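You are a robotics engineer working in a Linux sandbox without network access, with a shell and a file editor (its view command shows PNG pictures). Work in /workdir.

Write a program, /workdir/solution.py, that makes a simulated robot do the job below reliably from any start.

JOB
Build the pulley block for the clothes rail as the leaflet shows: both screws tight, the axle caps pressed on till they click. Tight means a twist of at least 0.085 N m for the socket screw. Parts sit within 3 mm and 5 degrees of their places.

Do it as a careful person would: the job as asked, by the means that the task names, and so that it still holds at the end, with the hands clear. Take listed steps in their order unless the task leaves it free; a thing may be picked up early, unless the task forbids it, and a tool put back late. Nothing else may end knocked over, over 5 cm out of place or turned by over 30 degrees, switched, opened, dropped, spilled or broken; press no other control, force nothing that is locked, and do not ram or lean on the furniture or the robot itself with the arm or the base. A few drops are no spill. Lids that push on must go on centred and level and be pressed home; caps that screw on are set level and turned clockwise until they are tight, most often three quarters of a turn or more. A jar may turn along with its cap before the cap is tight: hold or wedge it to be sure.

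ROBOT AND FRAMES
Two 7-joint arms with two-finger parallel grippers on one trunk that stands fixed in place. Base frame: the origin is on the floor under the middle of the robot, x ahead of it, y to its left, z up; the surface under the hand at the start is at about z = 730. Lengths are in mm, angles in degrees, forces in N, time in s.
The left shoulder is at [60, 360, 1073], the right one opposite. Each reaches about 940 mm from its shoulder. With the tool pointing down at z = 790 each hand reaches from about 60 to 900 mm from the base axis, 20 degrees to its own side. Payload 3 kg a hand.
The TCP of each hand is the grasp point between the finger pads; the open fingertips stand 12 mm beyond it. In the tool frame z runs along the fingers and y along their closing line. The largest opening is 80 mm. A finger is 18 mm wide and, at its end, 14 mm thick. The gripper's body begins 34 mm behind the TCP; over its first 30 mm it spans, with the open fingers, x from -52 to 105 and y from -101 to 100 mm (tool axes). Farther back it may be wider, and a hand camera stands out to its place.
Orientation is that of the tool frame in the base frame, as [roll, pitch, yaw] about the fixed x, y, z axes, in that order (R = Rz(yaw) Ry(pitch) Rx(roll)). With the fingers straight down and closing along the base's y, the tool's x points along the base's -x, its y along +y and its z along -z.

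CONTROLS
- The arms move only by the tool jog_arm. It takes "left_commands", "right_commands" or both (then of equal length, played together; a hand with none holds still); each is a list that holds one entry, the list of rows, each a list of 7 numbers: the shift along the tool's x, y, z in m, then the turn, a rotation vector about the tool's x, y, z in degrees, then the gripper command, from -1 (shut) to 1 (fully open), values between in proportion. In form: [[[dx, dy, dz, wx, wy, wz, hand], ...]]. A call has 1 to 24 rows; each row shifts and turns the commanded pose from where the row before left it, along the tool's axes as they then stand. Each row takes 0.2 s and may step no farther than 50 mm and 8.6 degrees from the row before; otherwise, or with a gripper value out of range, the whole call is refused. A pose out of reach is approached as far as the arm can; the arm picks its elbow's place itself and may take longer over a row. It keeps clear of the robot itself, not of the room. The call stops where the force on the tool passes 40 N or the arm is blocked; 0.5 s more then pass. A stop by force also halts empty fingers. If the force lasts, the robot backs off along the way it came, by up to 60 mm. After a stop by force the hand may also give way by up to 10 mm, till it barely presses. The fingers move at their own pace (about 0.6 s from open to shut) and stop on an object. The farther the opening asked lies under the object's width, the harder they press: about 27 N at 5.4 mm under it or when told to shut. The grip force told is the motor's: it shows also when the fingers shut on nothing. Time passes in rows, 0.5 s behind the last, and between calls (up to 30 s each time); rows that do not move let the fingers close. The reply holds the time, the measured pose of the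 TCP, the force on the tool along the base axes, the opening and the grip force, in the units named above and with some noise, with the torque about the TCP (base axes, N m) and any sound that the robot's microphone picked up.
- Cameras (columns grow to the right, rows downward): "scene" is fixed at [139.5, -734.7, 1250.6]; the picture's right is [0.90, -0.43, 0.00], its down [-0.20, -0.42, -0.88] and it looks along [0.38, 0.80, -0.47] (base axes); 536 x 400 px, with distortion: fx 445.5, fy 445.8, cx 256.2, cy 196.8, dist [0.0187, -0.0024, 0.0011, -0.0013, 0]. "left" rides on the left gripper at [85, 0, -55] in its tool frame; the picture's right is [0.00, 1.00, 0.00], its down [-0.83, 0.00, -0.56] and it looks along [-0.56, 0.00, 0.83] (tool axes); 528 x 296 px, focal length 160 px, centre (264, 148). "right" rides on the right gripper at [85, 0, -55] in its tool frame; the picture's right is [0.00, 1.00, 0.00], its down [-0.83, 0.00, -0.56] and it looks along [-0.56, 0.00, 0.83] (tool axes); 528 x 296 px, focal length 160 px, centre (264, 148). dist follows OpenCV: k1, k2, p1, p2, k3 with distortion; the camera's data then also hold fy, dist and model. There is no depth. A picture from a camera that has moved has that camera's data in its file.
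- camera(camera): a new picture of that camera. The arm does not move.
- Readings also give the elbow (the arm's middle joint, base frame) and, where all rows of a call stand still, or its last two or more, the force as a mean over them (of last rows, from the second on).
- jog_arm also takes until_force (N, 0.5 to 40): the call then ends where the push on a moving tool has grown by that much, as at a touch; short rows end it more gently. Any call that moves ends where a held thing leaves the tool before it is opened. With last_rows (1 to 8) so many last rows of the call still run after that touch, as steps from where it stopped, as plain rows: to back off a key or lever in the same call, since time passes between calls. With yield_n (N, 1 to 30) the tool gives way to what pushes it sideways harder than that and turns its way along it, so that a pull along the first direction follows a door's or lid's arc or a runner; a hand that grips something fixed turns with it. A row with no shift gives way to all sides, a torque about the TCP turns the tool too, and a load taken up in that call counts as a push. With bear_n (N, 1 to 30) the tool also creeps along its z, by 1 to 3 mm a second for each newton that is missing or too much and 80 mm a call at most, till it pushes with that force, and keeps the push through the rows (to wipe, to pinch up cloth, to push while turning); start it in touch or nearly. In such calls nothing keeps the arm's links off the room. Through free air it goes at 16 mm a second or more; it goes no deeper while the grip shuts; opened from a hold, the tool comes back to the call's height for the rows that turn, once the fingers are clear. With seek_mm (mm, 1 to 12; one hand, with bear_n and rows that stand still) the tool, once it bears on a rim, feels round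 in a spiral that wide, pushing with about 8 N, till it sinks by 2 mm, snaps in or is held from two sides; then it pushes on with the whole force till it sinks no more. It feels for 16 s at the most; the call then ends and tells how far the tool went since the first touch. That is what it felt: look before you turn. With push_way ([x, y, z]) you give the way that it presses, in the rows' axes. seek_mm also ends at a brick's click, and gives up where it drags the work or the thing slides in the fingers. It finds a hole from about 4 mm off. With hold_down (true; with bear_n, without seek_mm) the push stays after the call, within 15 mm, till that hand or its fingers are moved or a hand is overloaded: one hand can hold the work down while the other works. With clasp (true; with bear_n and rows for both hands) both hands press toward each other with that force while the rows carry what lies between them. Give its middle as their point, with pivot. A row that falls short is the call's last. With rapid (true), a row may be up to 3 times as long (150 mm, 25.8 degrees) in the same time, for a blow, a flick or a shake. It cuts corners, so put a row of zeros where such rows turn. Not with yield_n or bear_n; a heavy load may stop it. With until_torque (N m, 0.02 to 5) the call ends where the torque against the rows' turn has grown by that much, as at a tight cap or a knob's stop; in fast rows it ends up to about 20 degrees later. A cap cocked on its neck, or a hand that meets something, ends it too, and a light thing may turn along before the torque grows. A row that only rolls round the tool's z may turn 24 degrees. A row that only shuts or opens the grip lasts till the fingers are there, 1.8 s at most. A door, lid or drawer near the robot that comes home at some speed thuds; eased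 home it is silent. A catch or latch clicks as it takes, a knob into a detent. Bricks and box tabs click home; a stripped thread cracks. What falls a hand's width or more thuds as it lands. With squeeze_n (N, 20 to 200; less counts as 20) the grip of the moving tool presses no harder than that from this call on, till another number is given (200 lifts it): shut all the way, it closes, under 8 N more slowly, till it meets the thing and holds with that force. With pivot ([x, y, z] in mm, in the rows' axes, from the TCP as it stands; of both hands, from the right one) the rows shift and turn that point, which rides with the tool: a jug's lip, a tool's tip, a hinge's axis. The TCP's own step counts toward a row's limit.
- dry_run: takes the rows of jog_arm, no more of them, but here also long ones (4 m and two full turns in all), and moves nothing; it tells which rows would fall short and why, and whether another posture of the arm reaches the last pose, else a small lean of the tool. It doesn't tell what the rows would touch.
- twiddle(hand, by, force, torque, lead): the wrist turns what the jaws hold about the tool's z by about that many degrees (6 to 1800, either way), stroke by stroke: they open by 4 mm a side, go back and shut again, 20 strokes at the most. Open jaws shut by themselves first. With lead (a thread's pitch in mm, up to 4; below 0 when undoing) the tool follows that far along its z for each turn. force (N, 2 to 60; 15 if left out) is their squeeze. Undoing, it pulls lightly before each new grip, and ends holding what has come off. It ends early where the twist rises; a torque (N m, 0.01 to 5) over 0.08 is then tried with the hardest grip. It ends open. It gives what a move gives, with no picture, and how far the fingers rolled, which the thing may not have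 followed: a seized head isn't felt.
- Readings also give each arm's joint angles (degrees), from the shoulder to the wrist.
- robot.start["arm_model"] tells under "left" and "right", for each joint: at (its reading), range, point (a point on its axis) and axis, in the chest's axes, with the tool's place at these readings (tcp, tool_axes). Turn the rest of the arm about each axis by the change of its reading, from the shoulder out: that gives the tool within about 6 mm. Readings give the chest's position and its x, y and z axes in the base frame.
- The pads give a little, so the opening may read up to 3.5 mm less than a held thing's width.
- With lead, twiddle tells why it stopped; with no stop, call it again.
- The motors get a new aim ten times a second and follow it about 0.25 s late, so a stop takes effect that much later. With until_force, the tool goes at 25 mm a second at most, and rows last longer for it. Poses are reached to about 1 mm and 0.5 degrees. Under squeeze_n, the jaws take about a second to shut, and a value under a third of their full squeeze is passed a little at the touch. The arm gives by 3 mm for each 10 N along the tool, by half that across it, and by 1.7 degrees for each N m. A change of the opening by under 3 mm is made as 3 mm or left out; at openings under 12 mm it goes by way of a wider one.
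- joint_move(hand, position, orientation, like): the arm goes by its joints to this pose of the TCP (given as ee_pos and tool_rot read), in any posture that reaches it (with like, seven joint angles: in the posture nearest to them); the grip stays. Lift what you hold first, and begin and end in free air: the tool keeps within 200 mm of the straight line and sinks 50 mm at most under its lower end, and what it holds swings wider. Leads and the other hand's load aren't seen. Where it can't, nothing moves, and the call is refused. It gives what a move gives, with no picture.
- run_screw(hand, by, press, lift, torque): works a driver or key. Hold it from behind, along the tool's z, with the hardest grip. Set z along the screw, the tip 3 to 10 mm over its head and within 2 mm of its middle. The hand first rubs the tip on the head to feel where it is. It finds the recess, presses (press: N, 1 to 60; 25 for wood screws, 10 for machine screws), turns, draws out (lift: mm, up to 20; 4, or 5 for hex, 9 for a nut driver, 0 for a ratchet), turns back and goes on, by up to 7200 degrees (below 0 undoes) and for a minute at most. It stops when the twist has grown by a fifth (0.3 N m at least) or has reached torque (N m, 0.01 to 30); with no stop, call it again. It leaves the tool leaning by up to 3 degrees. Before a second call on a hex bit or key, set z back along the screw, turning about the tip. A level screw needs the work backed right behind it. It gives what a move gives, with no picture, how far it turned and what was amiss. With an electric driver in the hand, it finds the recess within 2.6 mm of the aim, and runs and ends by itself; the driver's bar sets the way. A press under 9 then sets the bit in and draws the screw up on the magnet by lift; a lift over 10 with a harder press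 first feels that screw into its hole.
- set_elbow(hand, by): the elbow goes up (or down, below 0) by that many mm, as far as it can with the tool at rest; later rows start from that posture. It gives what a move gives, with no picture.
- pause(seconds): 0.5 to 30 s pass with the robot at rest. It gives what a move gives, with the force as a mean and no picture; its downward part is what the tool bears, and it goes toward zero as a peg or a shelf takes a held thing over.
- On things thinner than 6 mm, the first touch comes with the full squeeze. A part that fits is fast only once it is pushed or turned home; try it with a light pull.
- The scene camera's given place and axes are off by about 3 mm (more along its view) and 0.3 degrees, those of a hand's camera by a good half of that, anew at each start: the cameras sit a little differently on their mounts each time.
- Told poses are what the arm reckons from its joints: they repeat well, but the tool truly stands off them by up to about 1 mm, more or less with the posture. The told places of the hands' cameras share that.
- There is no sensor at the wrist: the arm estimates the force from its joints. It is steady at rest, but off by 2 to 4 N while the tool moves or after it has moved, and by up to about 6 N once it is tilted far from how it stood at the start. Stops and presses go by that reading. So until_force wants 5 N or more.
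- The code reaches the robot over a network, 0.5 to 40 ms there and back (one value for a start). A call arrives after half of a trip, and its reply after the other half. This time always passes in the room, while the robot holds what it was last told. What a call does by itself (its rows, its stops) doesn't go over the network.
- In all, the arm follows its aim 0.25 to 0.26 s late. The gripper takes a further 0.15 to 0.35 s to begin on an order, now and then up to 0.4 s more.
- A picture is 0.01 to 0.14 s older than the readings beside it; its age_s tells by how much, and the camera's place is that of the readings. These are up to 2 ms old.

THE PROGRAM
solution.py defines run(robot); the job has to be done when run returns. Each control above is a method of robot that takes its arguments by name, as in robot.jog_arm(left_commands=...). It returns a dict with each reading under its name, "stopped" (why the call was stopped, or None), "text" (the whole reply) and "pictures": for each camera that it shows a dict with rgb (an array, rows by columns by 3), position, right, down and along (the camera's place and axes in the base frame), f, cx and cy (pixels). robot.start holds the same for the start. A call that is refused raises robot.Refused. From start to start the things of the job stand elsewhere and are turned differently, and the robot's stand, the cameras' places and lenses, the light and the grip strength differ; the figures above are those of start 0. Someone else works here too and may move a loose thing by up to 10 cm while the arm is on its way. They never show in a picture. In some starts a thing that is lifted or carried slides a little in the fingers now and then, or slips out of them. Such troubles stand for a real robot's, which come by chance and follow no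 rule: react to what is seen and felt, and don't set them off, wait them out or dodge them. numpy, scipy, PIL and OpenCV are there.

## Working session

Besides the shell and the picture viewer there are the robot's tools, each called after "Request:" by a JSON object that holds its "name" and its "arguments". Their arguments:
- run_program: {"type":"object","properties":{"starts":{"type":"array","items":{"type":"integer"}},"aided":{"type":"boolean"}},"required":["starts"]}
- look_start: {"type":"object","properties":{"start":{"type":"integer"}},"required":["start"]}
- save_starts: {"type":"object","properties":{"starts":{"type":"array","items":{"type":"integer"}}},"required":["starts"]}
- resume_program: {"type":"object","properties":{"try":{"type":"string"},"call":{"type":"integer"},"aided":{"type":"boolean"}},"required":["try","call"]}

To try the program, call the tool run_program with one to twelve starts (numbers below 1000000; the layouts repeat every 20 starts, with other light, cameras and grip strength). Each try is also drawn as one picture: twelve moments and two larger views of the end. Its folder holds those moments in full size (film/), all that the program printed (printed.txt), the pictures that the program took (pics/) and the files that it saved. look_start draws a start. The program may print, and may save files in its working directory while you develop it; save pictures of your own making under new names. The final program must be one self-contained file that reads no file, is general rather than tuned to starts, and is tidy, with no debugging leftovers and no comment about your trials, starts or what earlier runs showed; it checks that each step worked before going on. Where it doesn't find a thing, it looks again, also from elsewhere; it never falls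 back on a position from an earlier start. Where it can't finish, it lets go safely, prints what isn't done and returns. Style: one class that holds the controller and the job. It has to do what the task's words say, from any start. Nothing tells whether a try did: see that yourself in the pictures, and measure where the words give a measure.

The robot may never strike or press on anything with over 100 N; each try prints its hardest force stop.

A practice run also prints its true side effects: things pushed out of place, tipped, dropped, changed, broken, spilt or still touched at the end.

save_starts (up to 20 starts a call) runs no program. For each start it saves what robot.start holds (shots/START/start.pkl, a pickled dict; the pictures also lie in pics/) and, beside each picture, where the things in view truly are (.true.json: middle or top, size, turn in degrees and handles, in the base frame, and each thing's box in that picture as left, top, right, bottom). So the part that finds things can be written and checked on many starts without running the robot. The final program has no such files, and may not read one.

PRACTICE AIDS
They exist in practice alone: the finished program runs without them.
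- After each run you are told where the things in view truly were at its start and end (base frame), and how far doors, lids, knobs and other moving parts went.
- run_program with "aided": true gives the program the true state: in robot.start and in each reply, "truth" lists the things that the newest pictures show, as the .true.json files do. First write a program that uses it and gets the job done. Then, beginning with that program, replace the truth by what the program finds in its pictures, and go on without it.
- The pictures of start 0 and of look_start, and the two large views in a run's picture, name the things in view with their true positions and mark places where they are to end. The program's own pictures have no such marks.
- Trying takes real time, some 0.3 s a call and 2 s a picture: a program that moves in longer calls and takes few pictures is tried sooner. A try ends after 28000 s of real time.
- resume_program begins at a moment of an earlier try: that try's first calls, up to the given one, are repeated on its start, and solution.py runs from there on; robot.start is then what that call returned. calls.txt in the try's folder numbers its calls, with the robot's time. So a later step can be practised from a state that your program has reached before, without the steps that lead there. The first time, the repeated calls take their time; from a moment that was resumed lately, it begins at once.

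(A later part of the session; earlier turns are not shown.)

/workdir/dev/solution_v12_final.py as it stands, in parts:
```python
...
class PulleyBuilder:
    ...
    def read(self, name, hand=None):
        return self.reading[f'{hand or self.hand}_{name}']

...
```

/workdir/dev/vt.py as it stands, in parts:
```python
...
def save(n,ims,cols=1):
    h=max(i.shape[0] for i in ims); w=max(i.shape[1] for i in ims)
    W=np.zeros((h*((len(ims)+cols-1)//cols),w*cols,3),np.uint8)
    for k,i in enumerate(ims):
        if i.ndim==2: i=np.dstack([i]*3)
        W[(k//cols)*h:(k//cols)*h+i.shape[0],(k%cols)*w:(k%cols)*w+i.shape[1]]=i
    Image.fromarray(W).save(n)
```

Request:
{"name": "run_program", "arguments": {"starts": [288,289,290,291,292,293,294,295,296,297,298,299]}}

```text
start 288: the program ran to its end; ended at 752 s after 428 calls; force stops 0; side effects: none; picture: runs/036_start288/film.png
truly, at the start (base frame, mm): upper cheek middle [623.0, 1.0, 758.0], turned -90.0 degrees; axle middle [445.0, 165.0, 769.0], turned -90.0 degrees; flanged bush middle [504.0, 330.0, 739.0], turned -61.0 degrees; large sheave middle [561.0, 166.0, 749.0], turned 93.0 degrees; axle middle [500.0, 165.0, 769.0], turned -90.0 degrees; flanged bush middle [532.0, 287.0, 751.0], turned 174.0 degrees; small sheave middle [672.0, 279.0, 749.0], turned 75.0 degrees; hanging eye middle [414.0, -226.0, 753.0], turned 85.0 degrees; spacer middle [364.0, -263.0, 753.0], turned -33.0 degrees; axle cap middle [343.0, -91.0, 748.0], turned -169.0 degrees; socket screw middle [495.0, -165.0, 769.0], turned -90.0 degrees; axle cap middle [462.0, -97.0, 748.0], turned -3.0 degrees; socket screw middle [545.0, -165.0, 769.0], turned -90.0 degrees; hex screwdriver middle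 [590.0, -255.0, 815.0], turned -90.0 degrees; lower cheek middle [525.0, 1.0, 748.0], turned -90.0 degrees; pulley board middle [495.0, 0.0, 760.0], turned -90.0 degrees
truly, at the end (base frame, mm): upper cheek middle [525.0, 1.0, 778.0], turned -91.0 degrees; axle middle [525.0, -26.0, 769.0], turned -94.0 degrees; large sheave middle [526.0, 24.0, 763.0], turned 63.0 degrees; axle middle [526.0, 24.0, 769.0], turned -90.0 degrees; flanged bush middle [526.0, 24.0, 763.0], turned 175.0 degrees; small sheave middle [525.0, -25.0, 763.0], turned 14.0 degrees; hanging eye middle [526.0, 85.0, 761.0], turned -91.0 degrees; spacer middle [524.0, -66.0, 761.0], turned -21.0 degrees; axle cap middle [525.0, -26.0, 791.0], turned -171.0 degrees; axle cap middle [526.0, 24.0, 791.0], turned 18.0 degrees; hex screwdriver middle [590.0, -257.0, 815.0], turned -90.0 degrees
The pulley block is built.

start 289: the program ran to its end; ended at 805 s after 472 calls; force stops 0; side effects: none; picture: runs/036_start289/film.png
truly, at the start (base frame, mm): upper cheek middle [673.0, -99.0, 758.0], turned -90.0 degrees; axle middle [495.0, 65.0, 769.0], turned -90.0 degrees; flanged bush middle [405.0, 24.0, 751.0], turned -113.0 degrees; large sheave middle [637.0, 220.0, 737.0], turned -78.0 degrees; axle middle [550.0, 65.0, 769.0], turned -90.0 degrees; flanged bush middle [485.0, 24.0, 751.0], turned -46.0 degrees; small sheave middle [667.0, 145.0, 749.0], turned -3.0 degrees; hanging eye middle [484.0, -275.0, 753.0], turned 38.0 degrees; spacer middle [412.0, -311.0, 753.0], turned 46.0 degrees; axle cap middle [451.0, -426.0, 736.0], turned 18.0 degrees; socket screw middle [545.0, -265.0, 769.0], turned -90.0 degrees; axle cap middle [380.0, -142.0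, 748.0], turned -10.0 degrees; socket screw middle [595.0, -265.0, 769.0], turned -90.0 degrees; hex screwdriver middle [640.0, -355.0, 815.0], turned -90.0 degrees; pulley leaflet middle [858.0, 20.0, 863.0], turned -87.0 degrees; lower cheek middle [575.0, -99.0, 748.0], turned -90.0 degrees
truly, at the end (base frame, mm): upper cheek middle [576.0, -100.0, 778.0], turned -91.0 degrees; axle middle [575.0, -127.0, 769.0], turned -86.0 degrees; flanged bush middle [575.0, -127.0, 763.0], turned -112.0 degrees; large sheave middle [576.0, -77.0, 763.0], turned -81.0 degrees; axle middle [576.0, -77.0, 769.0], turned -87.0 degrees; flanged bush middle [576.0, -77.0, 763.0], turned -89.0 degrees; small sheave middle [575.0, -127.0, 763.0], turned -17.0 degrees; hanging eye middle [577.0, -16.0, 761.0], turned -91.0 degrees; spacer middle [574.0, -167.0, 761.0], turned 60.0 degrees; axle cap middle [576.0, -77.0, 791.0], turned -139.0 degrees; socket screw middle [575.0, -167.0, 767.0], turned 83.0 degrees; axle cap middle [575.0, -127.0, 791.0], turned -10.0 degrees; socket screw middle [576.0, -31.0, 767.0], turned 83.0 degrees; hex screwdriver middle [640.0, -355.0, 815.0], turned -90.0 degrees
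The pulley block is built.

start 290: the program ran to its end; ended at 725 s after 417 calls; force stops 0; side effects: none; picture: runs/036_start290/film.png
truly, at the start (base frame, mm): upper cheek middle [723.0, -99.0, 758.0], turned -90.0 degrees; axle middle [545.0, 65.0, 769.0], turned -90.0 degrees; flanged bush middle [484.0, 70.0, 751.0], turned 48.0 degrees; large sheave middle [736.0, 140.0, 749.0], turned 104.0 degrees; axle middle [600.0, 65.0, 769.0], turned -90.0 degrees; flanged bush middle [484.0, 183.0, 751.0], turned -170.0 degrees; small sheave middle [650.0, 238.0, 737.0], turned 59.0 degrees; hanging eye middle [575.0, -223.0, 753.0], turned 14.0 degrees; spacer middle [538.0, -105.0, 753.0], turned 152.0 degrees; axle cap middle [556.0, -279.0, 748.0], turned 111.0 degrees; socket screw middle [595.0, -265.0, 769.0], turned -90.0 degrees; axle cap middle [618.0, -449.0, 736.0], turned -1.0 degrees; socket screw middle [645.0, -265.0, 769.0], turned -90.0 degrees; hex screwdriver middle [690.0, -355.0, 815.0], turned -90.0 degrees; lower cheek middle [625.0, -99.0, 748.0], turned -90.0 degrees; pulley board middle [595.0, -100.0, 760.0], turned -90.0 degrees
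truly, at the end (base frame, mm): upper cheek middle [625.0, -100.0, 778.0], turned -91.0 degrees; axle middle [625.0, -126.0, 769.0], turned -88.0 degrees; flanged bush middle [625.0, -76.0, 763.0], turned 48.0 degrees; large sheave middle [625.0, -77.0, 763.0], turned 58.0 degrees; axle middle [625.0, -76.0, 769.0], turned -89.0 degrees; flanged bush middle [625.0, -126.0, 763.0], turned -172.0 degrees; small sheave middle [624.0, -127.0, 763.0], turned 58.0 degrees; hanging eye middle [626.0, -15.0, 761.0], turned -91.0 degrees; spacer middle [624.0, -167.0, 761.0], turned 165.0 degrees; axle cap middle [625.0, -126.0, 791.0], turned 125.0 degrees; socket screw middle [624.0, -166.0, 767.0], turned 82.0 degrees; axle cap middle [625.0, -76.0, 791.0], turned 14.0 degrees; socket screw middle [626.0, -30.0, 767.0], turned 92.0 degrees; hex screwdriver middle [689.0, -356.0, 815.0], turned -89.0 degrees
The pulley block is built.

start 291: the program ran to its end; ended at 751 s after 435 calls; force stops 0; side effects: none; picture: runs/036_start291/film.png
truly, at the start (base frame, mm): upper cheek middle [673.0, 1.0, 758.0], turned -90.0 degrees; axle middle [495.0, 165.0, 769.0], turned -90.0 degrees; flanged bush middle [390.0, 37.0, 751.0], turned -90.0 degrees; large sheave middle [641.0, 312.0, 744.0], turned -142.0 degrees; axle middle [550.0, 165.0, 769.0], turned -90.0 degrees; flanged bush middle [402.0, 160.0, 751.0], turned -24.0 degrees; small sheave middle [686.0, 226.0, 749.0], turned 158.0 degrees; hanging eye middle [497.0, -45.0, 753.0], turned -40.0 degrees; spacer middle [438.0, -273.0, 753.0], turned 135.0 degrees; axle cap middle [522.0, 45.0, 748.0], turned 129.0 degrees; socket screw middle [545.0, -165.0, 769.0], turned -90.0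 degrees; axle cap middle [455.0, -137.0, 748.0], turned -125.0 degrees; socket screw middle [595.0, -165.0, 769.0], turned -90.0 degrees; hex screwdriver middle [640.0, -255.0, 815.0], turned -90.0 degrees; lower cheek middle [575.0, 1.0, 748.0], turned -90.0 degrees; pulley board middle [545.0, 0.0, 760.0], turned -90.0 degrees
truly, at the end (base frame, mm): upper cheek middle [574.0, 2.0, 778.0], turned -90.0 degrees; large sheave middle [574.0, 25.0, 763.0], turned -41.0 degrees; small sheave middle [574.0, -25.0, 763.0], turned 99.0 degrees; hanging eye middle [575.0, 87.0, 761.0], turned -90.0 degrees; axle cap middle [574.0, -25.0, 791.0], turned 54.0 degrees; socket screw middle [574.0, -65.0, 767.0], turned 57.0 degrees; axle cap middle [575.0, 25.0, 791.0], turned -125.0 degrees; socket screw middle [575.0, 71.0, 767.0], turned 67.0 degrees; hex screwdriver middle [640.0, -252.0, 815.0], turned -90.0 degrees
The pulley block is built.

start 292: the program ran to its end; ended at 833 s after 478 calls; force stops 0; side effects: none; picture: runs/036_start292/film.png
truly, at the start (base frame, mm): upper cheek middle [623.0, -49.0, 758.0], turned -90.0 degrees; axle middle [445.0, 115.0, 769.0], turned -90.0 degrees; flanged bush middle [473.0, 252.0, 744.0], turned -38.0 degrees; large sheave middle [618.0, 82.0, 749.0], turned 177.0 degrees; axle middle [500.0, 115.0, 769.0], turned -90.0 degrees; flanged bush middle [368.0, -16.0, 751.0], turned -177.0 degrees; small sheave middle [607.0, 283.0, 737.0], turned -176.0 degrees; hanging eye middle [396.0, -173.0, 753.0], turned 113.0 degrees; spacer middle [322.0, -126.0, 753.0], turned -73.0 degrees; axle cap middle [355.0, -312.0, 748.0], turned 87.0 degrees; socket screw middle [495.0, -215.0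, 769.0], turned -90.0 degrees; axle cap middle [370.0, -233.0, 748.0], turned 170.0 degrees; socket screw middle [545.0, -215.0, 769.0], turned -90.0 degrees; hex screwdriver middle [590.0, -305.0, 815.0], turned -90.0 degrees; lower cheek middle [525.0, -49.0, 748.0], turned -90.0 degrees; pulley board middle [495.0, -50.0, 760.0], turned -90.0 degrees
truly, at the end (base frame, mm): upper cheek middle [525.0, -49.0, 778.0], turned -90.0 degrees; axle middle [525.0, -76.0, 769.0], turned -93.0 degrees; flanged bush middle [525.0, -76.0, 763.0], turned 45.0 degrees; large sheave middle [526.0, -26.0, 763.0], turned 176.0 degrees; axle middle [525.0, -26.0, 769.0], turned -87.0 degrees; flanged bush middle [525.0, -26.0, 763.0], turned -175.0 degrees; small sheave middle [526.0, -76.0, 763.0], turned -177.0 degrees; hanging eye middle [526.0, 35.0, 761.0], turned -90.0 degrees; spacer middle [524.0, -117.0, 761.0], turned -75.0 degrees; axle cap middle [525.0, -76.0, 792.0], turned 122.0 degrees; socket screw middle [524.0, -116.0, 767.0], turned 78.0 degrees; axle cap middle [525.0, -26.0, 791.0], turned 173.0 degrees; socket screw middle [526.0, 20.0, 767.0], turned 78.0 degrees; hex screwdriver middle [591.0, -305.0, 815.0], turned -90.0 degrees
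Trying to fit the flanged bush: the flanged bush slipped from the fingers
Trying to fit the flanged bush: the flanged bush slipped from the fingers
The pulley block is built.

start 293: the program ran to its end; ended at 714 s after 418 calls; force stops 0; side effects: none; picture: runs/036_start293/film.png
truly, at the start (base frame, mm): upper cheek middle [573.0, 51.0, 758.0], turned -90.0 degrees; axle middle [395.0, 215.0, 769.0], turned -90.0 degrees; flanged bush middle [382.0, 153.0, 751.0], turned 158.0 degrees; large sheave middle [593.0, 336.0, 749.0], turned 65.0 degrees; axle middle [450.0, 215.0, 769.0], turned -90.0 degrees; flanged bush middle [439.0, 329.0, 751.0], turned 38.0 degrees; small sheave middle [562.0, 212.0, 749.0], turned -105.0 degrees; hanging eye middle [330.0, 312.0, 753.0], turned -20.0 degrees; spacer middle [323.0, -146.0, 753.0], turned 150.0 degrees; axle cap middle [457.0, -64.0, 748.0], turned -85.0 degrees; socket screw middle [445.0, -115.0, 769.0], turned -90.0 degrees; axle cap middle [491.0, -310.0, 736.0], turned 163.0 degrees; socket screw middle [495.0, -115.0, 769.0], turned -90.0 degrees; hex screwdriver middle [540.0, -205.0, 815.0], turned -90.0 degrees; pulley leaflet middle [770.0, 102.0, 863.0], turned -94.0 degrees; lower cheek middle [475.0, 51.0, 748.0], turned -90.0 degrees
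truly, at the end (base frame, mm): upper cheek middle [475.0, 52.0, 778.0], turned -91.0 degrees; axle middle [474.0, 25.0, 769.0], turned -94.0 degrees; large sheave middle [475.0, 75.0, 763.0], turned 18.0 degrees; axle middle [475.0, 75.0, 769.0], turned -79.0 degrees; hanging eye middle [476.0, 136.0, 761.0], turned -91.0 degrees; spacer middle [475.0, -15.0, 761.0], turned 116.0 degrees; axle cap middle [475.0, 75.0, 791.0], turned -71.0 degrees; socket screw middle [474.0, -15.0, 767.0], turned 78.0 degrees; axle cap middle [474.0, 25.0, 791.0], turned 180.0 degrees; socket screw middle [476.0, 120.0, 767.0], turned 87.0 degrees; hex screwdriver middle [540.0, -207.0, 815.0], turned -90.0 degrees
The pulley block is built.

start 294: the program ran to its end; ended at 706 s after 415 calls; force stops 0; side effects: none; picture: runs/036_start294/film.png
truly, at the start (base frame, mm): upper cheek middle [573.0, 1.0, 758.0], turned -90.0 degrees; axle middle [395.0, 165.0, 769.0], turned -90.0 degrees; flanged bush middle [366.0, 227.0, 751.0], turned -112.0 degrees; large sheave middle [554.0, 278.0, 749.0], turned -151.0 degrees; axle middle [450.0, 165.0, 769.0], turned -90.0 degrees; flanged bush middle [420.0, 118.0, 751.0], turned -33.0 degrees; small sheave middle [524.0, 162.0, 749.0], turned -175.0 degrees; hanging eye middle [335.0, 23.0, 753.0], turned -18.0 degrees; spacer middle [277.0, -87.0, 753.0], turned -175.0 degrees; axle cap middle [452.0, -338.0, 736.0], turned -138.0 degrees; socket screw middle [445.0, -165.0, 769.0], turned -90.0 degrees; axle cap middle [331.0, -204.0, 748.0], turned -107.0 degrees; socket screw middle [495.0, -165.0, 769.0], turned -90.0 degrees; hex screwdriver middle [540.0, -255.0, 815.0], turned -90.0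 degrees; lower cheek middle [475.0, 1.0, 748.0], turned -90.0 degrees; pulley leaflet middle [768.0, 25.0, 863.0], turned -95.0 degrees
truly, at the end (base frame, mm): upper cheek middle [475.0, 1.0, 778.0], turned -91.0 degrees; axle middle [475.0, -26.0, 769.0], turned -91.0 degrees; flanged bush middle [475.0, -26.0, 763.0], turned -113.0 degrees; large sheave middle [476.0, 24.0, 763.0], turned -168.0 degrees; axle middle [475.0, 24.0, 769.0], turned -91.0 degrees; flanged bush middle [476.0, 24.0, 763.0], turned -34.0 degrees; small sheave middle [475.0, -26.0, 763.0], turned -176.0 degrees; hanging eye middle [476.0, 85.0, 761.0], turned -91.0 degrees; spacer middle [474.0, -66.0, 761.0], turned -176.0 degrees; axle cap middle [475.0, 24.0, 791.0], turned -123.0 degrees; socket screw middle [474.0, -66.0, 767.0], turned 74.0 degrees; axle cap middle [475.0, -26.0, 791.0], turned -108.0 degrees; socket screw middle [476.0, 70.0, 767.0], turned 84.0 degrees; hex screwdriver middle [541.0, -256.0, 815.0], turned -90.0 degrees
The pulley block is built.

start 295: the program ran to its end; ended at 772 s after 446 calls; force stops 0; side effects: none; picture: runs/036_start295/film.png
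truly, at the start (base frame, mm): upper cheek middle [573.0, -49.0, 758.0], turned -90.0 degrees; axle middle [395.0, 115.0, 769.0], turned -90.0 degrees; flanged bush middle [356.0, 161.0, 751.0], turned 21.0 degrees; large sheave middle [603.0, 211.0, 749.0], turned 167.0 degrees; axle middle [450.0, 115.0, 769.0], turned -90.0 degrees; flanged bush middle [302.0, 128.0, 751.0], turned 160.0 degrees; small sheave middle [512.0, 136.0, 749.0], turned -179.0 degrees; hanging eye middle [455.0, 282.0, 741.0], turned 59.0 degrees; spacer middle [397.0, 24.0, 753.0], turned 46.0 degrees; axle cap middle [350.0, -170.0, 748.0], turned 127.0 degrees; socket screw middle [445.0, -215.0, 769.0], turned -90.0 degrees; axle cap middle [355.0, -387.0, 736.0], turned -93.0 degrees; socket screw middle [495.0, -215.0, 769.0], turned -90.0 degrees; hex screwdriver middle [540.0, -305.0, 815.0], turned -90.0 degrees; lower cheek middle [475.0, -49.0, 748.0], turned -90.0 degrees; pulley leaflet middle [786.0, -4.0, 863.0], turned -88.0 degrees
truly, at the end (base frame, mm): upper cheek middle [475.0, -49.0, 778.0], turned -91.0 degrees; axle middle [475.0, -76.0, 769.0], turned -88.0 degrees; flanged bush middle [475.0, -26.0, 763.0], turned 19.0 degrees; large sheave middle [475.0, -26.0, 763.0], turned 108.0 degrees; axle middle [475.0, -26.0, 769.0], turned -92.0 degrees; flanged bush middle [475.0, -76.0, 763.0], turned 159.0 degrees; small sheave middle [475.0, -76.0, 763.0], turned 150.0 degrees; spacer middle [474.0, -116.0, 761.0], turned 38.0 degrees; axle cap middle [475.0, -76.0, 791.0], turned 124.0 degrees; socket screw middle [474.0, -116.0, 767.0], turned 70.0 degrees; axle cap middle [475.0, -26.0, 791.0], turned -78.0 degrees; socket screw middle [476.0, 20.0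, 767.0], turned 69.0 degrees; hex screwdriver middle [540.0, -304.0, 815.0], turned -90.0 degrees
The pulley block is built.

start 296: the program ran to its end; ended at 779 s after 454 calls; force stops 0; side effects: none; picture: runs/036_start296/film.png
truly, at the start (base frame, mm): upper cheek middle [573.0, -49.0, 758.0], turned -90.0 degrees; axle middle [395.0, 115.0, 769.0], turned -90.0 degrees; flanged bush middle [294.0, -57.0, 751.0], turned -65.0 degrees; large sheave middle [580.0, 257.0, 744.0], turned 126.0 degrees; axle middle [450.0, 115.0, 769.0], turned -90.0 degrees; flanged bush middle [331.0, 106.0, 751.0], turned -30.0 degrees; small sheave middle [565.0, 179.0, 749.0], turned -125.0 degrees; hanging eye middle [336.0, 181.0, 753.0], turned -5.0 degrees; spacer middle [436.0, 262.0, 740.0], turned -3.0 degrees; axle cap middle [372.0, -185.0, 748.0], turned -47.0 degrees; socket screw middle [445.0, -215.0, 769.0], turned -90.0 degrees; axle cap middle [393.0, -146.0, 748.0], turned -122.0 degrees; socket screw middle [495.0, -215.0, 769.0], turned -90.0 degrees; hex screwdriver middle [540.0, -305.0, 815.0], turned -90.0 degrees; pulley leaflet middle [776.0, -162.0, 863.0], turned -83.0 degrees; lower cheek middle [475.0, -49.0, 748.0], turned -90.0 degrees
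truly, at the end (base frame, mm): upper cheek middle [476.0, -50.0, 778.0], turned -91.0 degrees; axle middle [475.0, -77.0, 769.0], turned -90.0 degrees; flanged bush middle [476.0, -27.0, 763.0], turned -68.0 degrees; large sheave middle [476.0, -27.0, 763.0], turned -12.0 degrees; axle middle [476.0, -27.0, 769.0], turned -93.0 degrees; flanged bush middle [475.0, -77.0, 763.0], turned -32.0 degrees; small sheave middle [476.0, -77.0, 763.0], turned -129.0 degrees; spacer middle [475.0, -117.0, 761.0], turned -93.0 degrees; axle cap middle [476.0, -27.0, 791.0], turned -48.0 degrees; socket screw middle [475.0, -116.0, 767.0], turned 81.0 degrees; axle cap middle [475.0, -77.0, 791.0], turned -122.0 degrees; socket screw middle [476.0, 20.0, 767.0], turned 81.0 degrees; hex screwdriver middle [540.0, -307.0, 815.0], turned -90.0 degrees
The pulley block is built.

start 297: the program ran to its end; ended at 729 s after 424 calls; force stops 0; side effects: none; picture: runs/036_start297/film.png
truly, at the start (base frame, mm): upper cheek middle [573.0, -49.0, 758.0], turned -90.0 degrees; axle middle [395.0, 115.0, 769.0], turned -90.0 degrees; flanged bush middle [338.0, 37.0, 751.0], turned 24.0 degrees; large sheave middle [578.0, 256.0, 745.0], turned 159.0 degrees; axle middle [450.0, 115.0, 769.0], turned -90.0 degrees; flanged bush middle [473.0, 263.0, 739.0], turned -143.0 degrees; small sheave middle [580.0, -212.0, 749.0], turned 103.0 degrees; hanging eye middle [278.0, -13.0, 753.0], turned -91.0 degrees; spacer middle [425.0, -169.0, 753.0], turned 39.0 degrees; axle cap middle [333.0, -43.0, 748.0], turned -73.0 degrees; socket screw middle [445.0, -215.0, 769.0], turned -90.0 degrees; axle cap middle [336.0, -224.0, 748.0], turned -44.0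 degrees; socket screw middle [495.0, -215.0, 769.0], turned -90.0 degrees; hex screwdriver middle [540.0, -305.0, 815.0], turned -90.0 degrees; lower cheek middle [475.0, -49.0, 748.0], turned -90.0 degrees; pulley board middle [445.0, -50.0, 760.0], turned -90.0 degrees
truly, at the end (base frame, mm): upper cheek middle [476.0, -49.0, 778.0], turned -91.0 degrees; axle middle [475.0, -76.0, 769.0], turned -92.0 degrees; flanged bush middle [476.0, -26.0, 763.0], turned 23.0 degrees; large sheave middle [476.0, -26.0, 763.0], turned 46.0 degrees; axle middle [476.0, -26.0, 769.0], turned -91.0 degrees; flanged bush middle [475.0, -76.0, 763.0], turned -144.0 degrees; small sheave middle [475.0, -76.0, 763.0], turned 148.0 degrees; hanging eye middle [476.0, 35.0, 761.0], turned -91.0 degrees; spacer middle [475.0, -116.0, 761.0], turned 53.0 degrees; axle cap middle [475.0, -76.0, 792.0], turned -74.0 degrees; socket screw middle [475.0, -116.0, 767.0], turned 81.0 degrees; axle cap middle [476.0, -26.0, 791.0], turned -44.0 degrees; socket screw middle [476.0, 20.0, 767.0], turned 81.0 degrees; hex screwdriver middle [540.0, -306.0, 815.0], turned -90.0 degrees
The pulley block is built.

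start 298: the program ran to its end; ended at 832 s after 460 calls; force stops 0; side effects: none; picture: runs/036_start298/film.png
truly, at the start (base frame, mm): upper cheek middle [673.0, 51.0, 758.0], turned -90.0 degrees; axle middle [495.0, 215.0, 769.0], turned -90.0 degrees; flanged bush middle [529.0, 366.0, 739.0], turned 32.0 degrees; large sheave middle [714.0, 361.0, 744.0], turned -59.0 degrees; axle middle [550.0, 215.0, 769.0], turned -90.0 degrees; flanged bush middle [449.0, 365.0, 739.0], turned 1.0 degrees; small sheave middle [691.0, 260.0, 749.0], turned 73.0 degrees; hanging eye middle [419.0, 109.0, 753.0], turned 123.0 degrees; spacer middle [493.0, -276.0, 741.0], turned 0.0 degrees; axle cap middle [407.0, -19.0, 748.0], turned 29.0 degrees; socket screw middle [545.0, -115.0, 769.0], turned -90.0 degrees; axle cap middle [495.0, -148.0, 748.0], turned 61.0 degrees; socket screw middle [595.0, -115.0, 769.0], turned -90.0 degrees; hex screwdriver middle [640.0, -205.0, 815.0], turned -90.0 degrees; lower cheek middle [575.0, 51.0, 748.0], turned -90.0 degrees; pulley board middle [545.0, 50.0, 760.0], turned -90.0 degrees
truly, at the end (base frame, mm): upper cheek middle [575.0, 52.0, 778.0], turned -91.0 degrees; axle middle [575.0, 25.0, 769.0], turned -83.0 degrees; large sheave middle [575.0, 75.0, 763.0], turned 131.0 degrees; axle middle [575.0, 75.0, 769.0], turned -90.0 degrees; small sheave middle [575.0, 25.0, 763.0], turned 26.0 degrees; hanging eye middle [576.0, 136.0, 761.0], turned -91.0 degrees; spacer middle [574.0, -15.0, 761.0], turned 13.0 degrees; axle cap middle [575.0, 25.0, 791.0], turned 29.0 degrees; socket screw middle [574.0, -15.0, 767.0], turned 84.0 degrees; axle cap middle [575.0, 75.0, 791.0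], turned 61.0 degrees; socket screw middle [576.0, 121.0, 767.0], turned 69.0 degrees; hex screwdriver middle [642.0, -205.0, 815.0], turned -90.0 degrees
Trying to fit the upper cheek: the upper cheek slipped from the fingers
The pulley block is built.

start 299: the program ran to its end; ended at 793 s after 457 calls; force stops 0; side effects: none; picture: runs/036_start299/film.png
truly, at the start (base frame, mm): upper cheek middle [573.0, 51.0, 758.0], turned -90.0 degrees; axle middle [395.0, 215.0, 769.0], turned -90.0 degrees; flanged bush middle [481.0, 251.0, 751.0], turned 18.0 degrees; large sheave middle [562.0, 348.0, 747.0], turned 15.0 degrees; axle middle [450.0, 215.0, 769.0], turned -90.0 degrees; flanged bush middle [294.0, 84.0, 751.0], turned -95.0 degrees; small sheave middle [561.0, 193.0, 749.0], turned 144.0 degrees; hanging eye middle [321.0, 152.0, 753.0], turned 32.0 degrees; spacer middle [447.0, 176.0, 753.0], turned 166.0 degrees; axle cap middle [421.0, 67.0, 748.0], turned 48.0 degrees; socket screw middle [445.0, -115.0, 769.0], turned -90.0 degrees; axle cap middle [327.0, -188.0, 748.0], turned -112.0 degrees; socket screw middle [495.0, -115.0, 769.0], turned -90.0 degrees; hex screwdriver middle [540.0, -205.0, 815.0], turned -90.0 degrees; lower cheek middle [475.0, 51.0, 748.0], turned -90.0 degrees; pulley board middle [445.0, 50.0, 760.0], turned -90.0 degrees
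truly, at the end (base frame, mm): upper cheek middle [474.0, 50.0, 778.0], turned -90.0 degrees; large sheave middle [475.0, 74.0, 763.0], turned -81.0 degrees; small sheave middle [474.0, 24.0, 763.0], turned 141.0 degrees; hanging eye middle [475.0, 135.0, 761.0], turned -90.0 degrees; spacer middle [474.0, -16.0, 761.0], turned 151.0 degrees; axle cap middle [474.0, 23.0, 791.0], turned -27.0 degrees; socket screw middle [474.0, -16.0, 767.0], turned 78.0 degrees; axle cap middle [475.0, 74.0, 792.0], turned -112.0 degrees; socket screw middle [475.0, 120.0, 767.0], turned 88.0 degrees; hex screwdriver middle [540.0, -205.0, 815.0], turned -90.0 degrees
The pulley block is built.
```

```bash
awk 'NR%8==1' /tmp/mem.txt; sort -k2 -n /tmp/mem.txt | tail -1
```

```text
09:36:21 413 22084 python3.13 15860 process_api 4196 sh
09:40:21 1949 207628 python3.13 207548 python3.13 206380 python3.13
09:44:22 2344 231480 python3.13 223968 python3.13 210076 python3.13
09:48:22 2374 247804 python3.13 242384 python3.13 226840 python3.13
09:52:23 2453 224744 python3.13 224528 python3.13 223216 python3.13
09:56:23 2622 234252 python3.13 233500 python3.13 231056 python3.13
10:00:23 2713 270908 python3.13 263160 python3.13 262076 python3.13
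10:04:23 2223 258172 python3.13 243064 python3.13 230504 python3.13
10:08:24 985 268700 python3.13 233500 python3.13 230956 python3.13
10:00:23 2713 270908 python3.13 263160 python3.13 262076 python3.13
```

View /workdir/runs/036_start288/film.png

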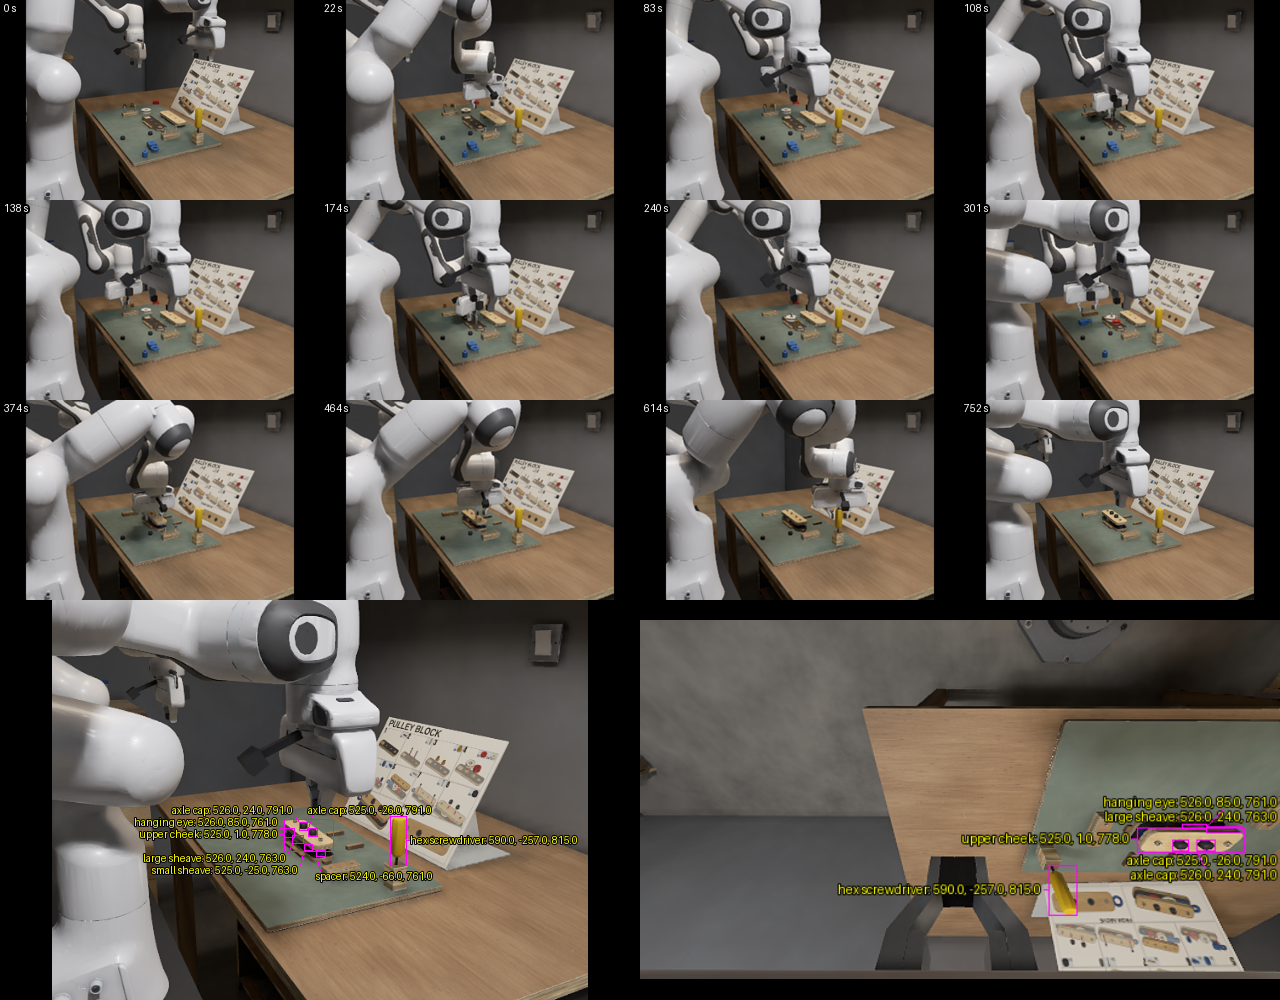

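```bash
cd /workdir; python3 - <<'E'
import glob, numpy as np
from PIL import Image
tiles=[]
for s in (288,291,298,299):
    fs=sorted(glob.glob(f'runs/036_start{s}/pics/*.png'))
    im=np.array(Image.open(fs[-1]).convert('RGB'))[::-1,::-1]
    tiles.append(np.array(Image.fromarray((255*(im/255)**0.7).astype(np.uint8)).resize((660,370),Image.BICUBIC)))
Image.fromarray(np.vstack([np.hstack(tiles[:2]),np.hstack(tiles[2:])])).save('a.png')
import ast,collections
src=open('solution.py').read(); t=ast.parse(src)
uses=collections.Counter([n.id for n in ast.walk(t) if isinstance(n,ast.Name) and isinstance(n.ctx,ast.Load)]+[n.attr for n in ast.walk(t) if isinstance(n,ast.Attribute) and isinstance(n.ctx,ast.Load)])
print('unused defs',[n.name for n in ast.walk(t) if isinstance(n,ast.FunctionDef) and not uses[n.name]])
print('unused names',{n.id for n in ast.walk(t) if isinstance(n,ast.Name) and isinstance(n.ctx,ast.Store) and not uses[n.id]})
print('unused attrs',{n.attr for n in ast.walk(t) if isinstance(n,ast.Attribute) and isinstance(n.ctx,ast.Store) and not uses[n.attr]})
print('unused kw',{k.arg for n in ast.walk(t) if isinstance(n,ast.Call) and getattr(n.func,'id','') in('Record','dict','part') for k in n.keywords if k.arg and not uses[k.arg]})
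E
grep -n "#" solution.py | cut -c1-140; grep -n "open(\|print(" solution.py | cut -c1-140; cmp solution.py dev/solution_v12_final.py && echo same
```

```text
unused defs ['run', '__init__']
unused names {'_'}
unused attrs set()
unused kw set()
546:# The bench's frame has its origin on the floor under the middle between the lower cheek's axle holes.
709:    # The job
887:    # Handling
1021:    # Planning
1152:    # Seeing
1360:    # Moving
724:        print('Not done: ' + '; '.join(step[0] for step in steps) if steps else 'The pulley block is built.')
734:                print(f'Trying to {title}: {snag}')
same
```

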